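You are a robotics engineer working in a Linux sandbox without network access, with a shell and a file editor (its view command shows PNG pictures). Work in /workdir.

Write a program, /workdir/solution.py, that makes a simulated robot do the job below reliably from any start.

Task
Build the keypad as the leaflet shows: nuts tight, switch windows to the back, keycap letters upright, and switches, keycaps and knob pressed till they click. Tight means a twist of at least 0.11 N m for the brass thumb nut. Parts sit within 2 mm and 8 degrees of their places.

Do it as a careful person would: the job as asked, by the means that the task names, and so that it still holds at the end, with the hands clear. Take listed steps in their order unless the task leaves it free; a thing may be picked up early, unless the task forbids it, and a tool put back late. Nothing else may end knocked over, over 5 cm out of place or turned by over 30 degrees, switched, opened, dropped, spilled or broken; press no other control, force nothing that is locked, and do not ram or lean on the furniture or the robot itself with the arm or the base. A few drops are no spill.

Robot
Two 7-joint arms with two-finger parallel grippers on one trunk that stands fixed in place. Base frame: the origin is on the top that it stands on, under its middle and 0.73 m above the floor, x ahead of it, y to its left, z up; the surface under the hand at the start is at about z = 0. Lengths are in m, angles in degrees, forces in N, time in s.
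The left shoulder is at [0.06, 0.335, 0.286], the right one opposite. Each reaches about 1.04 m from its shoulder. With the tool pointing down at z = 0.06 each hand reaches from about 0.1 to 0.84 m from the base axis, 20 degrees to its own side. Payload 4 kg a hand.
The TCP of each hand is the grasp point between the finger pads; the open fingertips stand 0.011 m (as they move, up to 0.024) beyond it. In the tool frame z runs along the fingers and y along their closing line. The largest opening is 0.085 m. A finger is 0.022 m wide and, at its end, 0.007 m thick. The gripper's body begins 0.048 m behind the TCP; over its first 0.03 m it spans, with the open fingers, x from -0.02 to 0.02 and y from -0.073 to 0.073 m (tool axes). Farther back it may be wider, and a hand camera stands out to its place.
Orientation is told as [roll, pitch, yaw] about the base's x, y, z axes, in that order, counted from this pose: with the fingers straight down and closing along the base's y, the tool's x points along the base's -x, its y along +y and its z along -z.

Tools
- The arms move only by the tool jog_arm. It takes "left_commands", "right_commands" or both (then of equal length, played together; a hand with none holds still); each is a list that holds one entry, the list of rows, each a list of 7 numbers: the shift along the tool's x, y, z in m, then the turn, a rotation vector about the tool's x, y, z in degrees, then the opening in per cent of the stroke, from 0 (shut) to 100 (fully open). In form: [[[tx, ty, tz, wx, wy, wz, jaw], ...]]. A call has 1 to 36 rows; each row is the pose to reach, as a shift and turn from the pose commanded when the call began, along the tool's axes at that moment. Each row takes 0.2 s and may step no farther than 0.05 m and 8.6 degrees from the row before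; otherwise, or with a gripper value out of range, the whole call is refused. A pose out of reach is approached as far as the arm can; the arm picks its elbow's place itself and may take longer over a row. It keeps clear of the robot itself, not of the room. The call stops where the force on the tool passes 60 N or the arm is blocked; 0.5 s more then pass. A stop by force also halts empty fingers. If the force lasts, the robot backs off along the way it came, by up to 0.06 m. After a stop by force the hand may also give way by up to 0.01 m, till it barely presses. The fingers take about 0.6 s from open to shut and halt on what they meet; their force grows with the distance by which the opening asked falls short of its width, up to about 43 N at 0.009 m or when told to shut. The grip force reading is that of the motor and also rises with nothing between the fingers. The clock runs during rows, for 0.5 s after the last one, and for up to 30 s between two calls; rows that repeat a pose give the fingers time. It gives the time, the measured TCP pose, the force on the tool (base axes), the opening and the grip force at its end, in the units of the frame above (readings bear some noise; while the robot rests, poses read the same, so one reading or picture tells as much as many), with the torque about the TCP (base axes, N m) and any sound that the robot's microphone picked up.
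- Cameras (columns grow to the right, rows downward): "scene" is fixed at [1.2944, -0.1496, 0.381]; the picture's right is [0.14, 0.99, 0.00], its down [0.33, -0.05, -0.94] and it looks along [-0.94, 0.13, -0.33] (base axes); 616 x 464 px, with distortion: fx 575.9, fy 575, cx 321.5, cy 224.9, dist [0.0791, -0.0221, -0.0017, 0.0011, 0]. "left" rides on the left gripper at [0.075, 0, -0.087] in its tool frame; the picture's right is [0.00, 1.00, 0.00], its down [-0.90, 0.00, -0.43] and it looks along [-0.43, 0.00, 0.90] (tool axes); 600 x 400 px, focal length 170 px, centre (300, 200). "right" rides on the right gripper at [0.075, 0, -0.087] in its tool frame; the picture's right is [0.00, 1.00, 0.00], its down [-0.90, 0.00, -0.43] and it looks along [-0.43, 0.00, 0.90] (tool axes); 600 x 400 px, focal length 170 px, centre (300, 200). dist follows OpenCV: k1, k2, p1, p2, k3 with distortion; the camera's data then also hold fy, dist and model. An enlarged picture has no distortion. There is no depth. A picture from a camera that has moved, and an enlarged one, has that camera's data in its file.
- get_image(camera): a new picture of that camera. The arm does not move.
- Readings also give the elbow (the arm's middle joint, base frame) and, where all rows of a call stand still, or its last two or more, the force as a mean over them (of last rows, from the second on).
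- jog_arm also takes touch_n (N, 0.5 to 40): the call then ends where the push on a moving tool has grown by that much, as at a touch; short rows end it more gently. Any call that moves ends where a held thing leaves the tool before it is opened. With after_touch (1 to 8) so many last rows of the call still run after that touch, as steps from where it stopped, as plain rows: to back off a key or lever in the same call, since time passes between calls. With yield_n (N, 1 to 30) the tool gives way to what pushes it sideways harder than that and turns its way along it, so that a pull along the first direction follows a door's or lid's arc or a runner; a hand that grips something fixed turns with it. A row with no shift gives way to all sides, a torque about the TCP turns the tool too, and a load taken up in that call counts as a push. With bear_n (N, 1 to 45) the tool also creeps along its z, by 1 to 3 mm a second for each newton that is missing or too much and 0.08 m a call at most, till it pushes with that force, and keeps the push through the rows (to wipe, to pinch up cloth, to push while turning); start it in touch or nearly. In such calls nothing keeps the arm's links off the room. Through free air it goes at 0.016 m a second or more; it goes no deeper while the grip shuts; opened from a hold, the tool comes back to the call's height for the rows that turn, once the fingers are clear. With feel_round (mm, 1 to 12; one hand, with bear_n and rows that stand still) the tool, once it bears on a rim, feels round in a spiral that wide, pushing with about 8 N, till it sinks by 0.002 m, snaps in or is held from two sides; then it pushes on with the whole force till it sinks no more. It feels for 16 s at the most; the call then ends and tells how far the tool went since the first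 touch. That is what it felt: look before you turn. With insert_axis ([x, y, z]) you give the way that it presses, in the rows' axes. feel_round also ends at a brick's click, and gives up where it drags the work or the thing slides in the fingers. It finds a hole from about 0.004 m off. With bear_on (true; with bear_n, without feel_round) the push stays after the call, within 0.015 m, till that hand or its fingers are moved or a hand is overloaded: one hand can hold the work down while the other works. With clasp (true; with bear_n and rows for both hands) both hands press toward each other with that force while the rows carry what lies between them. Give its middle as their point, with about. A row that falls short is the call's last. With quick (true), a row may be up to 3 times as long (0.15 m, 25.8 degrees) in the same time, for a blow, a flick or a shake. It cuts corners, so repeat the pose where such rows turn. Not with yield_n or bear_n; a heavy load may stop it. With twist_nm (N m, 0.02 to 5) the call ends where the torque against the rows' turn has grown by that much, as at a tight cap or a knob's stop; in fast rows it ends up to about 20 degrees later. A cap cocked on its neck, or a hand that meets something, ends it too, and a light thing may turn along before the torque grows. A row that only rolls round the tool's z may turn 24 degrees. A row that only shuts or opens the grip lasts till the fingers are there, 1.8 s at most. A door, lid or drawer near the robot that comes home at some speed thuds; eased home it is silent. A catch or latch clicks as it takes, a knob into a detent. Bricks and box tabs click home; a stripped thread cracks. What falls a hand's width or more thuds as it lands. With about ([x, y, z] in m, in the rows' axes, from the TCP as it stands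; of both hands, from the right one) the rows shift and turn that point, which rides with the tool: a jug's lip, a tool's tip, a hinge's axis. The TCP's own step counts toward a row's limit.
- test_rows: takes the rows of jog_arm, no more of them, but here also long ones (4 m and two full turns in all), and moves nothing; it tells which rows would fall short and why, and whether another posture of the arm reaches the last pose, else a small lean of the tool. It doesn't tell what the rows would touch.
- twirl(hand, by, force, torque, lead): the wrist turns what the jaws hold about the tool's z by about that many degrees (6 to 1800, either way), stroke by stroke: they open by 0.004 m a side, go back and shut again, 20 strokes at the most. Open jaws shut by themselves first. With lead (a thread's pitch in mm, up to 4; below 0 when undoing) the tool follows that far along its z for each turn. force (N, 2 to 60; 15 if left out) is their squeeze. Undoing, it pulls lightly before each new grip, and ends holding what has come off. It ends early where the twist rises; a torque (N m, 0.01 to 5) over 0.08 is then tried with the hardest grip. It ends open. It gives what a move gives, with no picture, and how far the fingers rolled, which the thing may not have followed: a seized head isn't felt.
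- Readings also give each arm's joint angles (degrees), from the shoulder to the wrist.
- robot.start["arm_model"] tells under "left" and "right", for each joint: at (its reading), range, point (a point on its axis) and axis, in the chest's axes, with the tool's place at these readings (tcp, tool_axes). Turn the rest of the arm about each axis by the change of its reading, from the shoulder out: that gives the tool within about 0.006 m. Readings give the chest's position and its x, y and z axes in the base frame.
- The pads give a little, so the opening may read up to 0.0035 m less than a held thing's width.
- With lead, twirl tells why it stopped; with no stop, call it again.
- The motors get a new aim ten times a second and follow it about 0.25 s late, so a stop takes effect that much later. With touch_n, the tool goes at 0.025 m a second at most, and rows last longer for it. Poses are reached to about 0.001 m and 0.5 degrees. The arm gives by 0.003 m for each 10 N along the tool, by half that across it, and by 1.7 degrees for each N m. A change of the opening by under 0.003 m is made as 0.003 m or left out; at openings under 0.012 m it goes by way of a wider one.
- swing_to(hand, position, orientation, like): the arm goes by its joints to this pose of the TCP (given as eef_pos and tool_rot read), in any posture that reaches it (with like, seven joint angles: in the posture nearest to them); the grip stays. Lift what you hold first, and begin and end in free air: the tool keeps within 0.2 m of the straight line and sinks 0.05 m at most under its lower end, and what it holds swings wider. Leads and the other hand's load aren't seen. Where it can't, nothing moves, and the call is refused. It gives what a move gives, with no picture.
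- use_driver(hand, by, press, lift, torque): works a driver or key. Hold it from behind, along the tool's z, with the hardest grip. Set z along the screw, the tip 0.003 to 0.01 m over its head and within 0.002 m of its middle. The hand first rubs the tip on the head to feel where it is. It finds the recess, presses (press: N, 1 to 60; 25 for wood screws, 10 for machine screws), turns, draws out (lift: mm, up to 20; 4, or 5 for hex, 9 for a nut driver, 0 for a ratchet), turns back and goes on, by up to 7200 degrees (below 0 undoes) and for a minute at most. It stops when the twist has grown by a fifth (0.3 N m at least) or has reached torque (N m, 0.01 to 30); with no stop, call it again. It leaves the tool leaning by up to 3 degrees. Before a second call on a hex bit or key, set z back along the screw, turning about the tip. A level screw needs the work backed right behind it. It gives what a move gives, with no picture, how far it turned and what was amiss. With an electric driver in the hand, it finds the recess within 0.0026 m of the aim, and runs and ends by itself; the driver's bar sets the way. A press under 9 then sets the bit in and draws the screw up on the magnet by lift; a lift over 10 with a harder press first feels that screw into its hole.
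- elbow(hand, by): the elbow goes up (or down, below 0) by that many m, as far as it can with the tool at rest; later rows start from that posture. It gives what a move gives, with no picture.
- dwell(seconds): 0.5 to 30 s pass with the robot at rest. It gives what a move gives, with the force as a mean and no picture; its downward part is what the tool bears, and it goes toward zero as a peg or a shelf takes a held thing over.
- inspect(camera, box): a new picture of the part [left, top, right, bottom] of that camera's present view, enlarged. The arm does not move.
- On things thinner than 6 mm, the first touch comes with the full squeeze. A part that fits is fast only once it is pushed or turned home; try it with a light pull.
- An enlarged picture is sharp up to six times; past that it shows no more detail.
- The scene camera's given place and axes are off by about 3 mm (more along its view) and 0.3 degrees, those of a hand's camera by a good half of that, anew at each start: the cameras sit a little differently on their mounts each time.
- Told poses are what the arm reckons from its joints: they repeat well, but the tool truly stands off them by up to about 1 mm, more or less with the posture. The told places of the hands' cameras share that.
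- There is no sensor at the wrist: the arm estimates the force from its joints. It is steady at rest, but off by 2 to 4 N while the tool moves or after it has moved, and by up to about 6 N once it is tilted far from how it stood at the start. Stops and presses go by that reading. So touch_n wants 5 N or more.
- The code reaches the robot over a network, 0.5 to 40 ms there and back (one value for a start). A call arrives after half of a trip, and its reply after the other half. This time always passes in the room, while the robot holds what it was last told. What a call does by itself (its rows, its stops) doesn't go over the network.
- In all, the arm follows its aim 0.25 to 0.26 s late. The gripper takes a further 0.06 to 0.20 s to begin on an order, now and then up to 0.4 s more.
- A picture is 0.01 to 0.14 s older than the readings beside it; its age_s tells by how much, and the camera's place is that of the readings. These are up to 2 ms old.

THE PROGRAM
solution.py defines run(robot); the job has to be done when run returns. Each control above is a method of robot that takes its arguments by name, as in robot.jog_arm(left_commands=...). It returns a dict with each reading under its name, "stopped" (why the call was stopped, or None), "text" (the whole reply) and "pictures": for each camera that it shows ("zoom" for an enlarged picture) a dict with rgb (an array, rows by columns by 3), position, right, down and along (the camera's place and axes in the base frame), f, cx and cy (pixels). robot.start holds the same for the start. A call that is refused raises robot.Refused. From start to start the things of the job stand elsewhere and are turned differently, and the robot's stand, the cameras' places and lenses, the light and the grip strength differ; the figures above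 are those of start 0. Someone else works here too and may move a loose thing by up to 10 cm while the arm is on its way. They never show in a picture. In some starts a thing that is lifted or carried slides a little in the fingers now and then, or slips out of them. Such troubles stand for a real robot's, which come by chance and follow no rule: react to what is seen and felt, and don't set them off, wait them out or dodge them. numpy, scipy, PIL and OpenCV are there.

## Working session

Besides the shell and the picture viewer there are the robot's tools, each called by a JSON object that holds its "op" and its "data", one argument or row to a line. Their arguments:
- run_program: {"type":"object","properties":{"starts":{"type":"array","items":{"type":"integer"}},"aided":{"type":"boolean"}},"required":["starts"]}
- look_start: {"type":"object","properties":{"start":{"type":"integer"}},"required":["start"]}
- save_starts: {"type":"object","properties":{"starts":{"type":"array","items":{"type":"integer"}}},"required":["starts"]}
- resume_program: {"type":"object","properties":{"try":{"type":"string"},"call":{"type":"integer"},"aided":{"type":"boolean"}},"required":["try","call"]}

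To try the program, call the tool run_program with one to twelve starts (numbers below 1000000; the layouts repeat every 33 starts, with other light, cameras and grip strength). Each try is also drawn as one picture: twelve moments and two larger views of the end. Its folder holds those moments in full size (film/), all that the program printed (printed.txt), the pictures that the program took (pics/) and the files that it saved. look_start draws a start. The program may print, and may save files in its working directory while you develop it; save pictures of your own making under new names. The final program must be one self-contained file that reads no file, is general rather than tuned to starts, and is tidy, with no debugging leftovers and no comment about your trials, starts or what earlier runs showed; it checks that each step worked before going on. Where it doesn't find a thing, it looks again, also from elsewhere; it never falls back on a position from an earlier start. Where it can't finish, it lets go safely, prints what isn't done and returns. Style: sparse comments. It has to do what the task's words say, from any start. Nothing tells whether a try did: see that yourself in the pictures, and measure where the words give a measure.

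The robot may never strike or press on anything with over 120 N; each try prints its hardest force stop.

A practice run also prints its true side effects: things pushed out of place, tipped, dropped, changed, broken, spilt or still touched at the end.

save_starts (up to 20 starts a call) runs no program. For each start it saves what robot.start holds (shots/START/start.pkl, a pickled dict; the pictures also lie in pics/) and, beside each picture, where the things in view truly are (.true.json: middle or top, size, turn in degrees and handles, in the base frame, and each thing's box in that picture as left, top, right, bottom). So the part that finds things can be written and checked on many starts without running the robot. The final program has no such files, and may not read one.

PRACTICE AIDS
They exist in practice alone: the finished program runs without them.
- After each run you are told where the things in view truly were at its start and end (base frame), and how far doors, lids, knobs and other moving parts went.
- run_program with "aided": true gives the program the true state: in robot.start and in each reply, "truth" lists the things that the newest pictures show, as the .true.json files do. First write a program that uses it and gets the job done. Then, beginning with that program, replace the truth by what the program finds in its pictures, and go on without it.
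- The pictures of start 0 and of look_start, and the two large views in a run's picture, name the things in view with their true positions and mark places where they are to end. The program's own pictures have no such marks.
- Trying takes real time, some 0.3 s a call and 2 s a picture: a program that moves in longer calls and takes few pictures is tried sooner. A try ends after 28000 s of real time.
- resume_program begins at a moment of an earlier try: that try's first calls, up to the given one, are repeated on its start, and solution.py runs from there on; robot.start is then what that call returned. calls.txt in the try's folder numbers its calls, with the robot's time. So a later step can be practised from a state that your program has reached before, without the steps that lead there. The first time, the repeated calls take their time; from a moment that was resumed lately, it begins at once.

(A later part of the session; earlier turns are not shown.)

View /tmp/m.png

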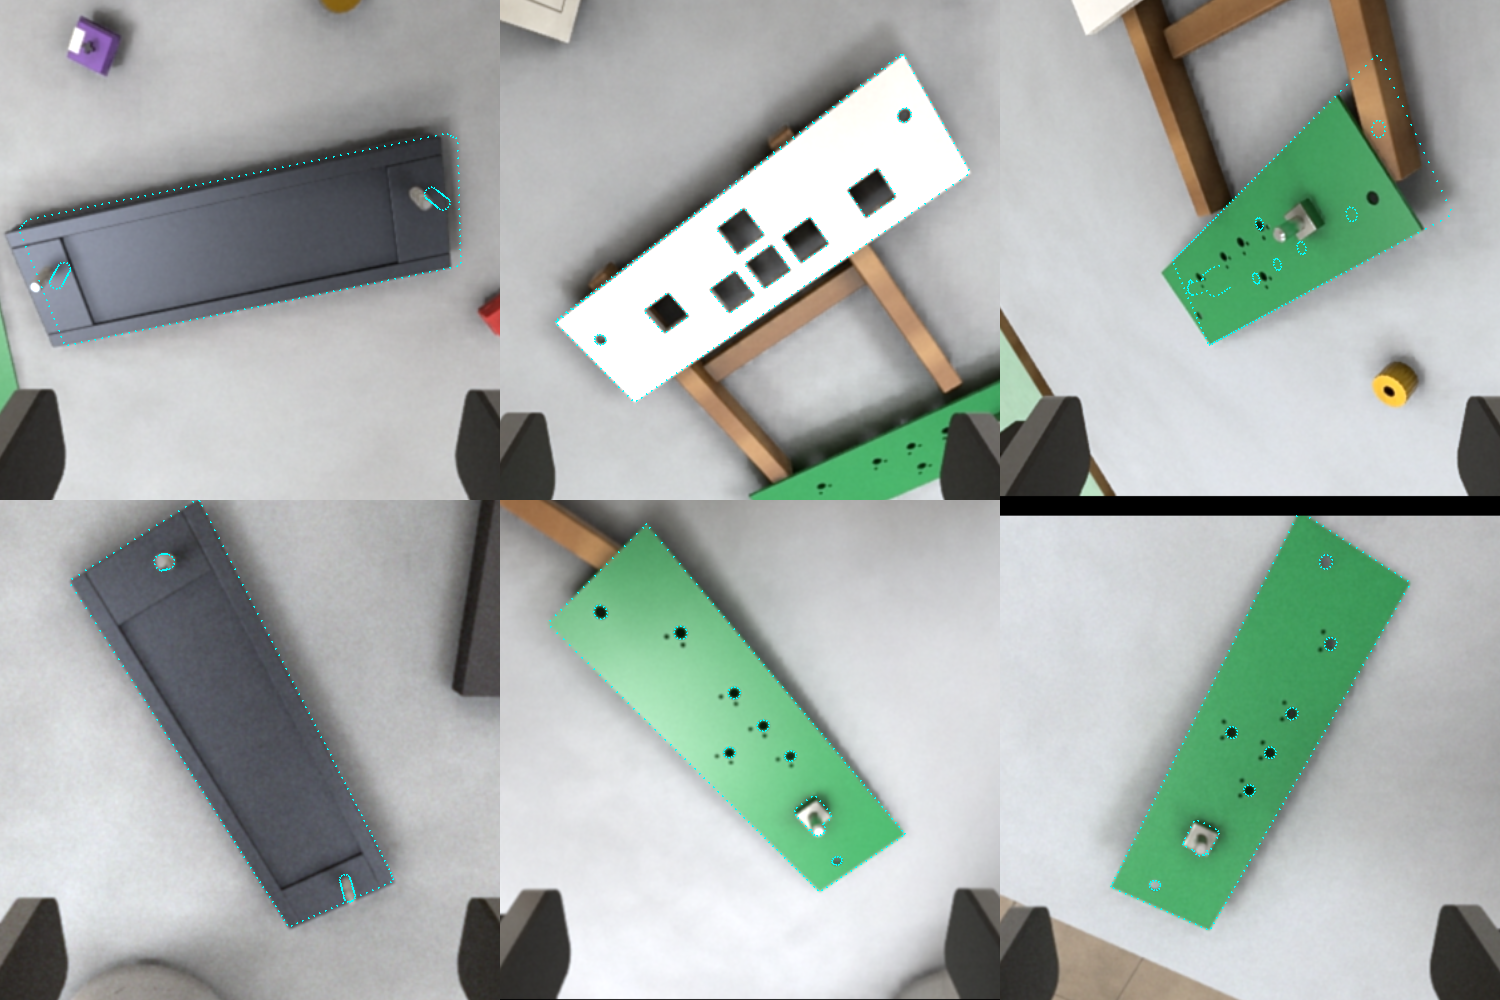

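```bash
cd /workdir/dev; ls -la . src; wc -l src/*.py; cat build.sh
```

```text
.:
total 129872
drwxr-xr-x 3 agent agent     4096 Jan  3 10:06 .
drwxr-xr-x 7 agent agent     4096 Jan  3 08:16 ..
-rw-r--r-- 1 agent agent     4002 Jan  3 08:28 ba.py
-rw-r--r-- 1 agent agent      780 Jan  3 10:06 big.py
-rwxr-xr-x 1 agent agent      381 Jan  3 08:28 build.sh
-rw-r--r-- 1 agent agent     1326 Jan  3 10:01 cu.py
-rw-r--r-- 1 agent agent       50 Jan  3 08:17 exp.sh
-rw-r--r-- 1 agent agent     1275 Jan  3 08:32 g1.pkl
-rw-r--r-- 1 agent agent     2945 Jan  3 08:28 g1.py
-rw-r--r-- 1 agent agent     2005 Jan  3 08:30 g2.py
-rw-r--r-- 1 agent agent     1512 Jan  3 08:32 g3.py
-rw-r--r-- 1 agent agent     2216 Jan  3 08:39 g5.py
-rw-r--r-- 1 agent agent 23855484 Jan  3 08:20 geo1.pkl
-rw-r--r-- 1 agent agent 51738817 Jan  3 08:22 geo2.pkl
-rw-r--r-- 1 agent agent 26027660 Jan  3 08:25 geo3.pkl
-rw-r--r-- 1 agent agent  7229576 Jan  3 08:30 geo4.pkl
-rw-r--r-- 1 agent agent 23778345 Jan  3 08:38 geo5.pkl
-rw-r--r-- 1 agent agent      970 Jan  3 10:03 idt.py
-rw-r--r-- 1 agent agent     1204 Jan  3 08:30 k1.py
-rw-r--r-- 1 agent agent     2018 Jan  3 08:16 lay.py
-rw-r--r-- 1 agent agent    60642 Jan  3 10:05 lib.py
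-rw-r--r-- 1 agent agent      946 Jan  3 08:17 mont.py
-rw-r--r-- 1 agent agent   114546 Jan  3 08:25 mv3.pkl
-rw-r--r-- 1 agent agent    67334 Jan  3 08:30 mv4.pkl
-rw-r--r-- 1 agent agent     1531 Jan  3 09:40 rec.py
-rw-r--r-- 1 agent agent     2365 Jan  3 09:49 rp.py
drwxr-xr-x 2 agent agent     4096 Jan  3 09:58 src
-rw-r--r-- 1 agent agent      561 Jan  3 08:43 sub.py
-rw-r--r-- 1 agent agent     1739 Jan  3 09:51 sv.py
-rw-r--r-- 1 agent agent     2602 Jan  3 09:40 x1.py
-rw-r--r-- 1 agent agent     3966 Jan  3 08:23 xlib.py

src:
total 84
drwxr-xr-x 2 agent agent  4096 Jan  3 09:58 .
drwxr-xr-x 3 agent agent  4096 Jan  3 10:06 ..
-rw-r--r-- 1 agent agent  2382 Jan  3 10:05 00_head.py
-rw-r--r-- 1 agent agent  2420 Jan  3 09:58 05_boxes.py
-rw-r--r-- 1 agent agent  6109 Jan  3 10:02 10_shape.py
-rw-r--r-- 1 agent agent  8193 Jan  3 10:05 15_parts.py
-rw-r--r-- 1 agent agent 12001 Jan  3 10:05 20_fit.py
-rw-r--r-- 1 agent agent  5884 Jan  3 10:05 25_chart.py
-rw-r--r-- 1 agent agent 10425 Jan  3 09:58 30_arm.py
-rw-r--r-- 1 agent agent  6061 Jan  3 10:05 40_bench.py
-rw-r--r-- 1 agent agent  7151 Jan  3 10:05 45_survey.py
  106 src/00_head.py
   57 src/05_boxes.py
  112 src/10_shape.py
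  166 src/15_parts.py
  235 src/20_fit.py
  105 src/25_chart.py
  194 src/30_arm.py
  119 src/40_bench.py
  115 src/45_survey.py
 1209 total
#!/bin/bash
# build.sh [extra.py ...]: concatenates src/*.py (+ extras) into solution.py and dev/lib.py
cd /workdir/dev
python3 - "$@" <<'P'
import glob,sys
s='\n\n\n'.join(open(f).read().strip('\n') for f in sorted(glob.glob('src/*.py')))+'\n'
open('lib.py','w').write(s)
for f in sys.argv[1:]: s+='\n\n'+open(f).read()
compile(s,'s','exec')
open('../solution.py','w').write(s)
P
```

```bash
cd /workdir/dev; cat src/00_head.py src/05_boxes.py src/10_shape.py src/15_parts.py
```

```text
"""Builds the keypad: board, plate, two thumb nuts, five switches, five keycaps, knob.

Poses are 4x4 matrices in metres. A part's frame has its origin in the middle of its
underside, x to the keypad's right, y to its back and z up.
"""
import itertools
import re
from operator import itemgetter

import cv2
import numpy as np
from scipy.sparse.csgraph import dijkstra
from scipy.spatial import ConvexHull
from scipy.spatial.transform import Rotation

cv2.setNumThreads(1)

MM = 1e-3
HANDS = ("left", "right")
X, Y, Z = np.eye(3)
DOWN = np.diag([-1.0, 1.0, -1.0, 1.0])
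first = itemgetter(0)


class Trouble(Exception):
    """A step did not go as planned."""


# ---------------------------------------------------------------- poses

def pose(p=(0, 0, 0), R=None):
    T = np.eye(4)
    T[:3, 3] = p
    if R is not None:
        T[:3, :3] = R
    return T


def shift(x=0.0, y=0.0, z=0.0):
    return pose((x, y, z))


def rot(vector):
    return cv2.Rodrigues(np.asarray(vector, float))[0]


def turn(axis, degrees):
    return pose(R=rot(np.asarray(axis) * np.radians(degrees)))


def rotvec(R):
    return Rotation.from_matrix(R[:3, :3]).as_rotvec()


def inv(T):
    return pose(-T[:3, :3].T @ T[:3, 3], T[:3, :3].T)


def apply(T, points):
    return np.asarray(points) @ T[:3, :3].T + T[:3, 3]


def norm(v):
    return np.sqrt(np.sum(np.square(v), axis=-1))


def unit(v):
    return v / np.maximum(norm(v), 1e-12)[..., None]


def ramp(value, low, high):
    return np.clip((value - low) / (high - low), 0, 1)


def wrap(degrees, period=360):
    return (degrees + period / 2) % period - period / 2


def angle(a, b):
    return np.degrees(np.arccos(np.clip(np.dot(a, b), -1, 1)))


def apart(A, B):
    return norm(A[:3, 3] - B[:3, 3]), np.degrees(norm(rotvec(inv(A) @ B)))


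def heading(T):
    return np.degrees(np.arctan2(T[1, 0], T[0, 0]))


def flat(x, y, z, yaw):
    return shift(x, y, z) @ turn(Z, yaw)


def swing(a, b):
    """Rotation vector of the shortest turn from direction a to direction b."""
    axis = np.cross(a, b)
    if norm(axis) < 1e-9:
        axis = np.cross(a, Y if abs(a[1]) < 0.9 else X)
    return unit(axis) * np.radians(angle(a, b))


def nudged(T, step, pivot):
    """T shifted by step[:3] and turned by step[3:] about its own point pivot."""
    R = rot(step[3:]) @ T[:3, :3]
    return pose(apply(T, pivot) + step[:3] - R @ pivot, R)
# ---------------------------------------------------------------- clearance

def bulk(x, y, z, radius=0.0):
    """A rounded box from its ranges in mm: a pose whose last row holds half sizes and radius."""
    ranges = np.array([r if np.ndim(r) else (-r, r) for r in (x, y, z)]) * MM
    box = pose(ranges.mean(1))
    box[3] = [*np.ptp(ranges, axis=1) / 2, radius * MM]
    return box


def rod(a, b, radius):
    box = pose((a + b) / 2, rot(swing(Z, unit(b - a))))
    box[3] = [0, 0, norm(b - a) / 2, radius * MM]
    return box


def placed(T, boxes, margin=0.0):
    boxes = np.reshape(boxes, (-1, 4, 4))
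    moved = np.broadcast_to(boxes, T.shape[:-2] + boxes.shape).copy()
    moved[..., :3, :] = T[..., None, :3, :3] @ boxes[:, :3]
    moved[..., :3, 3] += T[..., None, :3, 3]
    moved[..., 3, 3] += margin
    return moved


def joined(*sets):
    return np.concatenate([np.reshape(boxes, (-1, 4, 4)) for boxes in sets])


def hull(box):
    ways = np.array(list(itertools.product((-1, 0, 1), repeat=3)))
    return apply(box, (ways[ways.all(1), None] * box[3, :3] + unit(ways) * box[3, 3]).reshape(-1, 3))


def covered(points, boxes, margin=0.0):
    """Which points lie over or under one of the boxes."""
    return np.any([np.all(np.abs(apply(inv(box), points))[..., :2] < box[3, :2] + margin, -1) for box in boxes], 0)


def lowest(boxes):
    return (boxes[..., 2, 3] - np.sum(np.abs(boxes[..., 2, :3]) * boxes[..., 3, :3], -1) - boxes[..., 3, 3]).min(-1)


def clearance(first, second, enough=0.01):
    """The least gap between two sets of rounded boxes, told up to enough."""
    first, second = joined(first), joined(second)
    local = np.einsum("jki,njk->nji", second[:, :3, :3], first[:, None, :3, 3] - second[:, :3, 3])
    outside = local - np.clip(local, -second[:, 3, :3], second[:, 3, :3])
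    i, j = np.nonzero(norm(outside) - (norm(first[:, 3, :3]) + first[:, 3, 3])[:, None] - second[:, 3, 3] < enough)
    if not len(i):
        return enough
    A, B = first[i], second[j]
    a, b = A[:, :3, :3].transpose(0, 2, 1), B[:, :3, :3].transpose(0, 2, 1)
    axes = np.concatenate([a, b, np.cross(a[:, :, None], b[:, None]).reshape(-1, 9, 3), outside[i, j, None] @ b], 1)
    axes = unit(axes + 1e-9)
    gaps = np.abs(axes @ (A - B)[:, :3, 3:]) - sum(np.abs(axes @ C[:, :3, :3]) @ C[:, 3, :3, None] for C in (A, B))
    return min(enough, (gaps.max((1, 2)) - A[:, 3, 3] - B[:, 3, 3]).min())
# ---------------------------------------------------------------- shapes

# Where two paints meet, the earlier one is the cue for the edge.
PAINTS = ["red", "yellow", "green", "blue", "purple", "brass", "orange", "wood", "dark", "light", "metal", "shade"]
FACE = np.dstack(np.meshgrid(*[np.linspace(-10, 10, 301) * MM] * 2, 0))


def oblong(width, depth, z, x=0.0, y=0.0, corner=0.0):
    a, b = width / 2, depth / 2
    half = [(a, -b), (a, b)]
    if corner:
        half = [(a - corner, -b), (a, corner - b), (a, b - corner), (a - corner, b)]
    return np.array([(x + s * u, y + s * v, z) for s in (1, -1) for u, v in half]) * MM


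def circle(diameter, z, x=0.0, y=0.0, sides=20):
    a = np.arange(sides) * 2 * np.pi / sides
    radius = diameter / 2 / np.cos(np.pi / sides) ** 0.5
    return np.column_stack([x + radius * np.cos(a), y + radius * np.sin(a), np.full(sides, z)]) * MM


class Shape:
    """A rigid thing as convex solids, with samples along the edges of their faces."""

    def __init__(self, step):
        self.step = step * MM
        self.samples, self.solids, self.planes, self.plane_paints, self.marks = [], [], [], [], []

    def edge(self, a, b, facing, paint, beyond=None, hole=False):
        along = unit(b - a)
        count = max(1, round(norm(b - a) / self.step))
        for u in (np.arange(count) + 0.5) / count:
            self.samples.append((a + u * (b - a), along, facing, np.cross(along, facing),
                                 facing if beyond is None else beyond, beyond is not None, hole, PAINTS.index(paint)))

    def loft(self, paint, *rings, top=None):
        n, points = len(rings[0]), np.vstack(rings)
        faces = [[k + i, k + (i + 1) % n, k + n + (i + 1) % n, k + n + i]
                 for k in range(0, len(points) - n, n) for i in range(n)]
        faces += [list(range(n))[::-1], list(range(len(points) - n, len(points)))]
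        paints = [paint] * (len(faces) - 1) + [top or paint]
        normals = [unit(np.cross(points[f[1]] - points[f[0]], points[f[2]] - points[f[1]])) for f in faces]
        owner = {(a, b): k for k, f in enumerate(faces) for a, b in zip(f, f[1:] + f[:1])}
        for (a, b), k in owner.items():
            other = owner[b, a]
            self.edge(points[a], points[b], normals[k], paints[k], normals[other] if paints[other] == paints[k] else None)
        self.solids.append((points, paint))
        self.planes.append(np.array([[*normal, normal @ points[f[0]]] for normal, f in zip(normals, faces)]))
        self.plane_paints.append(np.array([PAINTS.index(p) for p in paints]))

    def box(self, paint, width, depth, low, high, x=0.0, y=0.0, top=None):
        self.loft(paint, oblong(width, depth, low, x, y), oblong(width, depth, high, x, y), top=top)

    def opening(self, paint, ring, facing=Z):
        ring = ring[::-1] if facing[2] > 0 else ring
        for a, b in zip(ring, np.roll(ring, -1, 0)):
            self.edge(a, b, facing, paint, hole=True)

    def mark(self, paint, z, width, strokes):
        """Strokes (in tenths of a mm) on the top face or, at z = 0, on the underside."""
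        ink = np.zeros(FACE.shape[:2], np.uint8)
        lines = [np.int32(np.reshape(stroke, (-1, 2)) * 24 + 2400) for stroke in strokes]
        ink = cv2.GaussianBlur(np.float32(cv2.polylines(ink, lines, False, 1, round(width * 1.5), shift=4)), (0, 0), 3)
        self.marks.append((z * MM, ink, PAINTS.index(paint)))
        facing, inward = Z if z else -Z, np.dstack([*np.gradient(ink)[::-1], 0 * ink])
        for contour in cv2.findContours(np.uint8(ink > 0.5), cv2.RETR_LIST, cv2.CHAIN_APPROX_NONE)[0]:
            for u, v in contour[::15, 0]:
                point, along = FACE[v, u] + z * MM * Z, unit(np.cross(inward[v, u], facing)) * 0.1 * MM
                self.edge(point - along, point + along, facing, paint, hole=True)

    def done(self):
        (self.at, self.along, self.facing, self.outward, self.beyond,
         self.seam, self.hole, self.paint) = (np.array(column) for column in zip(*self.samples))
        corners = np.vstack([points for points, _ in self.solids])
        self.corners = corners[ConvexHull(corners).vertices]
        self.middle = (corners.min(0) + corners.max(0)) / 2
        self.half = np.ptp(corners, axis=0) / 2
        return self

    def cast(self, eye, aims):
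        """Distance to, and paint of, the first face on each ray; inf and -1 for a miss."""
        rays = unit(aims - eye)
        distance, paint = np.full(len(rays), np.inf), np.full(len(rays), -1)
        for planes, paints in zip(self.planes, self.plane_paints):
            rate = rays @ planes[:, :3].T
            rate[rate == 0] = 1e-12
            t = (planes[:, 3] - planes[:, :3] @ eye) / rate
            entries = np.where(rate < 0, t, -np.inf)
            entry = entries.max(1)
            hit = (entry < np.where(rate > 0, t, np.inf).min(1)) & (entry < distance) & (entry > 0)
            distance[hit], paint[hit] = entry[hit], paints[entries.argmax(1)[hit]]
        hits = eye + rays * np.minimum(distance, 9)[:, None]
        for z, ink, mark in self.marks:
            u, v = np.int32(np.clip(hits[:, :2] / MM * 15 + 150.5, 0, 300)).T
            paint[(np.abs(hits[:, 2] - z) < 1e-6) & (ink[v, u] > 0.5)] = mark
        return distance, paint


def fingertip(opening):
    """How far the fingertips stand beyond the TCP."""
    return np.sqrt(0.05715 ** 2 - (opening / 2 - 0.0055) ** 2) - 0.0326


def hand_outline(opening):
    """Convex pieces that cover the gripper in its own camera's picture (tool frame)."""
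    tip, inner = fingertip(opening), opening / 2 - 0.9 * MM
    sections = [[(0.0115, inner, inner + 0.008, tip + 0.4 * MM), (0.0115, inner, inner + 0.016, tip - 0.006),
                 (0.0115, inner, inner + 0.016, tip - 0.039)],
                [(0.02, inner, inner + 0.03, tip - 0.038), (0.02, 0.003, 0.07, -0.066)]]
    pieces = [np.array([(sx * x, side * y, z) for x, *ys, z in section for y in ys for sx in (1, -1)])
              for section in sections for side in (1, -1)]
    return pieces + [np.vstack([oblong(44, 60, -48), oblong(74, 80, -80)])]
# ---------------------------------------------------------------- the kit (mm)

KEYS = {"green": (-17.05, -9.525), "yellow": (2, -9.525), "blue": (21.05, -9.525), "red": (2, 9.525),
        "purple": (53, -9.525)}
LETTERS = {"green": (13.3, [(-27, -31, -5, 33, 4, 33, 26, -31), (-16, -10, 20, -11)]),
           "yellow": (12.3, [(19, 23, 10, 30, -12, 31, -24, 20, -19, 7, 17, -4, 22, -18, 12, -30, -13, -30, -25, -21)]),
           "blue": (14, [(-26, 31, -26, -31, 7, -31, 23, -14, 24, 13, 6, 30, -28, 30)]),
           "red": (13.3, [(-41, 30, -22, -33, 0, 31, 23, -33, 42, 31)]),
           "purple": (8, [(-59, 14, -52, 14, -51, -10, -59, -17, -69, -12), (-38, 14, -38, -12, -27, -17, -15, -11, -15, 14),
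                          (-2, -15, 1, 15, 13, -15, 27, 15, 28, -15), (41, -15, 41, 13, 60, 14, 64, 0, 44, -5)])}
STUDS = [(-78, 8), (78, 8)]
ENCODER = (-46, 0)
BASE_TOP = 14


def base_shape():
    shape = Shape(3.1)
    shape.box("dark", 180, 56, 2, BASE_TOP)
    shape.step = 1.3 * MM
    for stud in STUDS:
        shape.loft("light", *[circle(d, z, *stud, 12) for d, z in ((5, BASE_TOP), (5, 29.3), (2.6, 31))])
    return shape.done()


def board_shape():
    shape = Shape(3.1)
    shape.box("green", 176, 52, 0, 1.6)
    for hole in STUDS + list(KEYS.values()):
        shape.opening("green", circle(5.1, 1.6, *hole, 12))
    shape.box("metal", 11.8, 11.8, 1.6, 7.6, *ENCODER)
    shape.loft("metal", *[circle(d, z, *ENCODER, 12) for d, z in ((6, 7.6), (6, 19), (4, 20))])
    return shape.done()


def plate_shape():
    shape = Shape(3.1)
    shape.box("shade", 176, 52, 0, 5, top="light")
    for hole in [ENCODER, *KEYS.values()]:
        shape.opening("light", oblong(14.1, 14.1, 5, *hole))
    for hole in STUDS:
        shape.opening("light", circle(5, 5, *hole, 12))
    return shape.done()


def nut_shape():
    shape = Shape(1.3)
    shape.loft("brass", circle(16.2, 0), circle(16.2, 12))
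    shape.samples = [sample for sample in shape.samples if sample[0][2] > 8 * MM]
    for z in (12, 0):
        shape.mark("dark", z, 54, [(0, 0, 0, 0)])
    return shape.done()


def switch_shape(colour):
    shape = Shape(1.3)
    shape.loft(colour, circle(1, 0, sides=6), circle(3.8, 1.6, sides=6), circle(3.8, 3, sides=6))
    shape.loft(colour, oblong(11.5, 11.5, 3), oblong(13.9, 13.9, 4.6), oblong(13.9, 13.9, 7.8))
    shape.box(colour, 15.6, 15.6, 7.8, 8.6)
    shape.loft(colour, oblong(14.3, 14.3, 8.6), oblong(12.7, 12.7, 14))
    for pin in ((-3.81, 2.54), (2.54, 5.08)):
        shape.box("light", 1, 1, 0, 3, *pin)
    shape.box("light", 8.1, 3.75, 11.5, 14.3, 0, 5)
    shape.box("dark", 4.04, 1.26, 14, 18.1)
    shape.box("dark", 1.26, 4.04, 14, 18.1)
    return shape.done()


def cap_shape(colour):
    shape, wider = Shape(1.3), 4.76 * (colour == "purple")
    shape.loft(colour, *[oblong(d + wider, d, z, corner=0.45) for d, z in ((17.45, 0), (17.45, 4.2), (14.2, 10.3))])
    shape.mark("dark" if colour == "yellow" else "light", 10.3, *LETTERS[colour])
    shape.mark("dark", 0, 20, [(-11, -11, 11, -11, 11, 11, -11, 11, -11, -11, 11, 11)])
    return shape.done()


def knob_shape():
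    shape = Shape(1.3)
    shape.loft("metal", *[circle(d, z, sides=24) for d, z in ((20.9, 0), (20.5, 15.2), (19.7, 16))])
    shape.mark("dark", 0, 62, [(0, 0, 0, 0)])
    return shape.done()


def pads_shape(opening):
    """The finger pads in the tool frame, with only those edges that stand free in the hand's picture."""
    shape, tip, inner = Shape(0.5), fingertip(opening) / MM + 0.15, opening / 2 / MM + 0.1
    side = [(10.85, tip - 37.3)] + [(6.55 + 4.3 * np.cos(a), tip - 4.3 + 4.3 * np.sin(a))
                                    for a in np.linspace(0, np.pi / 2, 5)]
    profile = side + [(-x, z) for x, z in side[::-1]]
    for faces in ((inner + 6.7, inner), (-inner, -inner - 6.7)):
        shape.loft("dark", *[np.array([(x, y, z) for x, z in profile]) * MM for y in faces])
    shape.samples = [s for s in shape.samples if s[0][2] / MM > tip - (35 if s[0][0] < 0 else 10)]
    return shape.done()


def pinches(width, yaws, centre, face, pitches, depths, offsets=(0,), extra=0.0):
    """Grips on two opposite faces of the given half sizes: tool pose, width and cost of each."""
    points = np.array([(u, 0, v) for u in np.linspace(-1, 1, 9) * face[0] for v in np.linspace(-1, 1, 7) * face[1]]) * MM
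    tip, grips = fingertip(width * MM), []
    for pitch, depth, offset in itertools.product(pitches, depths, offsets):
        tool = turn(Y, pitch) @ DOWN @ shift(offset * MM, 0, depth * MM - tip)
        x, _, z = apply(inv(tool), points).T
        covered = np.mean((np.abs(x) < 0.0105) & (z < tip))
        cost = extra + 3 * (1 - covered) + abs(offset) / 8 + abs(wrap(pitch, 90)) / 30
        if covered > 0.2:
            grips += [(pose(np.array(centre) * MM) @ turn(Z, yaw) @ tool, width * MM, cost) for yaw in yaws]
    return grips


class Part:
    """seat is its place on the base, at is where it was last seen.

    tilts are the ways it can lie, from upright to the worst; twins are the turns that leave it the same.
    """

    def __init__(self, name, paint, shape, seat, grips, tilts=(0,), twins=(np.eye(4),)):
        self.name, self.kind, self.paint, self.shape = name, name.split()[-1], paint, shape
        self.seat = pose(np.array(seat) * MM)
        self.grips, self.widths, self.costs = (np.array(column) for column in zip(*grips))
        self.twins, self.sides = np.array(twins), (0,) if len(twins) > 1 else (0, 90, 180, 270)
        self.rests = [self.lying(tilt, side) for tilt in tilts for side in (self.sides if tilt % 180 else (0,))]
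        self.bulk = np.array([bulk(*np.c_[points.min(0), points.max(0)] / MM) for points, _ in shape.solids])
        self.small = shape.half[0] < 0.02
        self.at, self.views, self.mounted = None, [], False

    def lying(self, tilt, side=0):
        """Its pose when it lies with that tilt over the origin."""
        T = turn(X, tilt) @ turn(Z, side) @ pose(-self.shape.middle)
        return shift(z=-self.foot(T)) @ T

    def foot(self, T):
        return apply(T, self.shape.corners)[:, 2].min()

    @property
    def middle(self):
        return apply(self.at, self.shape.middle)


def kit():
    """The base, then the parts in the leaflet's order."""
    square, slants, any_pitch = (0, 90, 180, 270), range(-60, 61, 10), range(-180, 180, 10)
    offsets, round_twins = (0, -2.5, 2.5, -6, 6, -9, 9), [turn(Z, a) for a in range(0, 360, 15)]
    plate_top = BASE_TOP + 1.6 + 5

    def by_sides(width, height, half, depths):
        return [grip for x in range(-75, 76, 15)
                for grip in pinches(width, (0, 180), (x, 0, height), (8, half), slants, depths, (0, -7, 7), abs(x) / 25)]

    def cap_grips(wider):
        return [grip for yaws, more in (((0, 180), 0), ((90, 270), wider))
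                for grip in pinches(17.45 + more, yaws, (0, 0, 2.6), (7, 1.6), any_pitch, (0.5, 1.6, 3.5, 6), offsets)]

    nut_grips = pinches(16.2, (0,), (0, 0, 7), (2, 5), any_pitch, (1.5, 3, 5.5), offsets)
    switch_grips = pinches(15.6, square, (0, 0, 8.4), (7, 0.3), any_pitch, (0.4, 2, 4, 6), offsets)
    return [
        Part("base", "dark", base_shape(), (0, 0, 0), by_sides(56, 8, 5, (2, 5.5))),
        Part("board", "green", board_shape(), (0, 0, BASE_TOP),
             pinches(11.8, square, (*ENCODER, 5), (5.5, 2.5), slants, (0, 1, 2.4), offsets)),
        Part("plate", "light", plate_shape(), (0, 0, BASE_TOP + 1.6), by_sides(52, 3, 2, (0.7, 2, 4))),
        *[Part(f"{side} nut", "brass", nut_shape(), (*stud, plate_top), nut_grips, (0, 90), round_twins)
          for side, stud in zip(HANDS, STUDS)],
        *[Part(f"{colour} switch", colour, switch_shape(colour), (*key, plate_top - 7.8), switch_grips, (0, 30, 104, 142))
          for colour, key in KEYS.items()],
        *[Part(f"{colour} keycap", colour, cap_shape(colour), (*key, plate_top + 6.5),
               cap_grips(4.76 * (colour == "purple")), (0, 105, 180)) for colour, key in KEYS.items()],
        Part("knob", "metal", knob_shape(), (*ENCODER, plate_top + 3),
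             pinches(20.8, (0,), (0, 0, 9), (2, 6), any_pitch, (2, 4, 7), offsets), (0, 90, 180), round_twins)]
```

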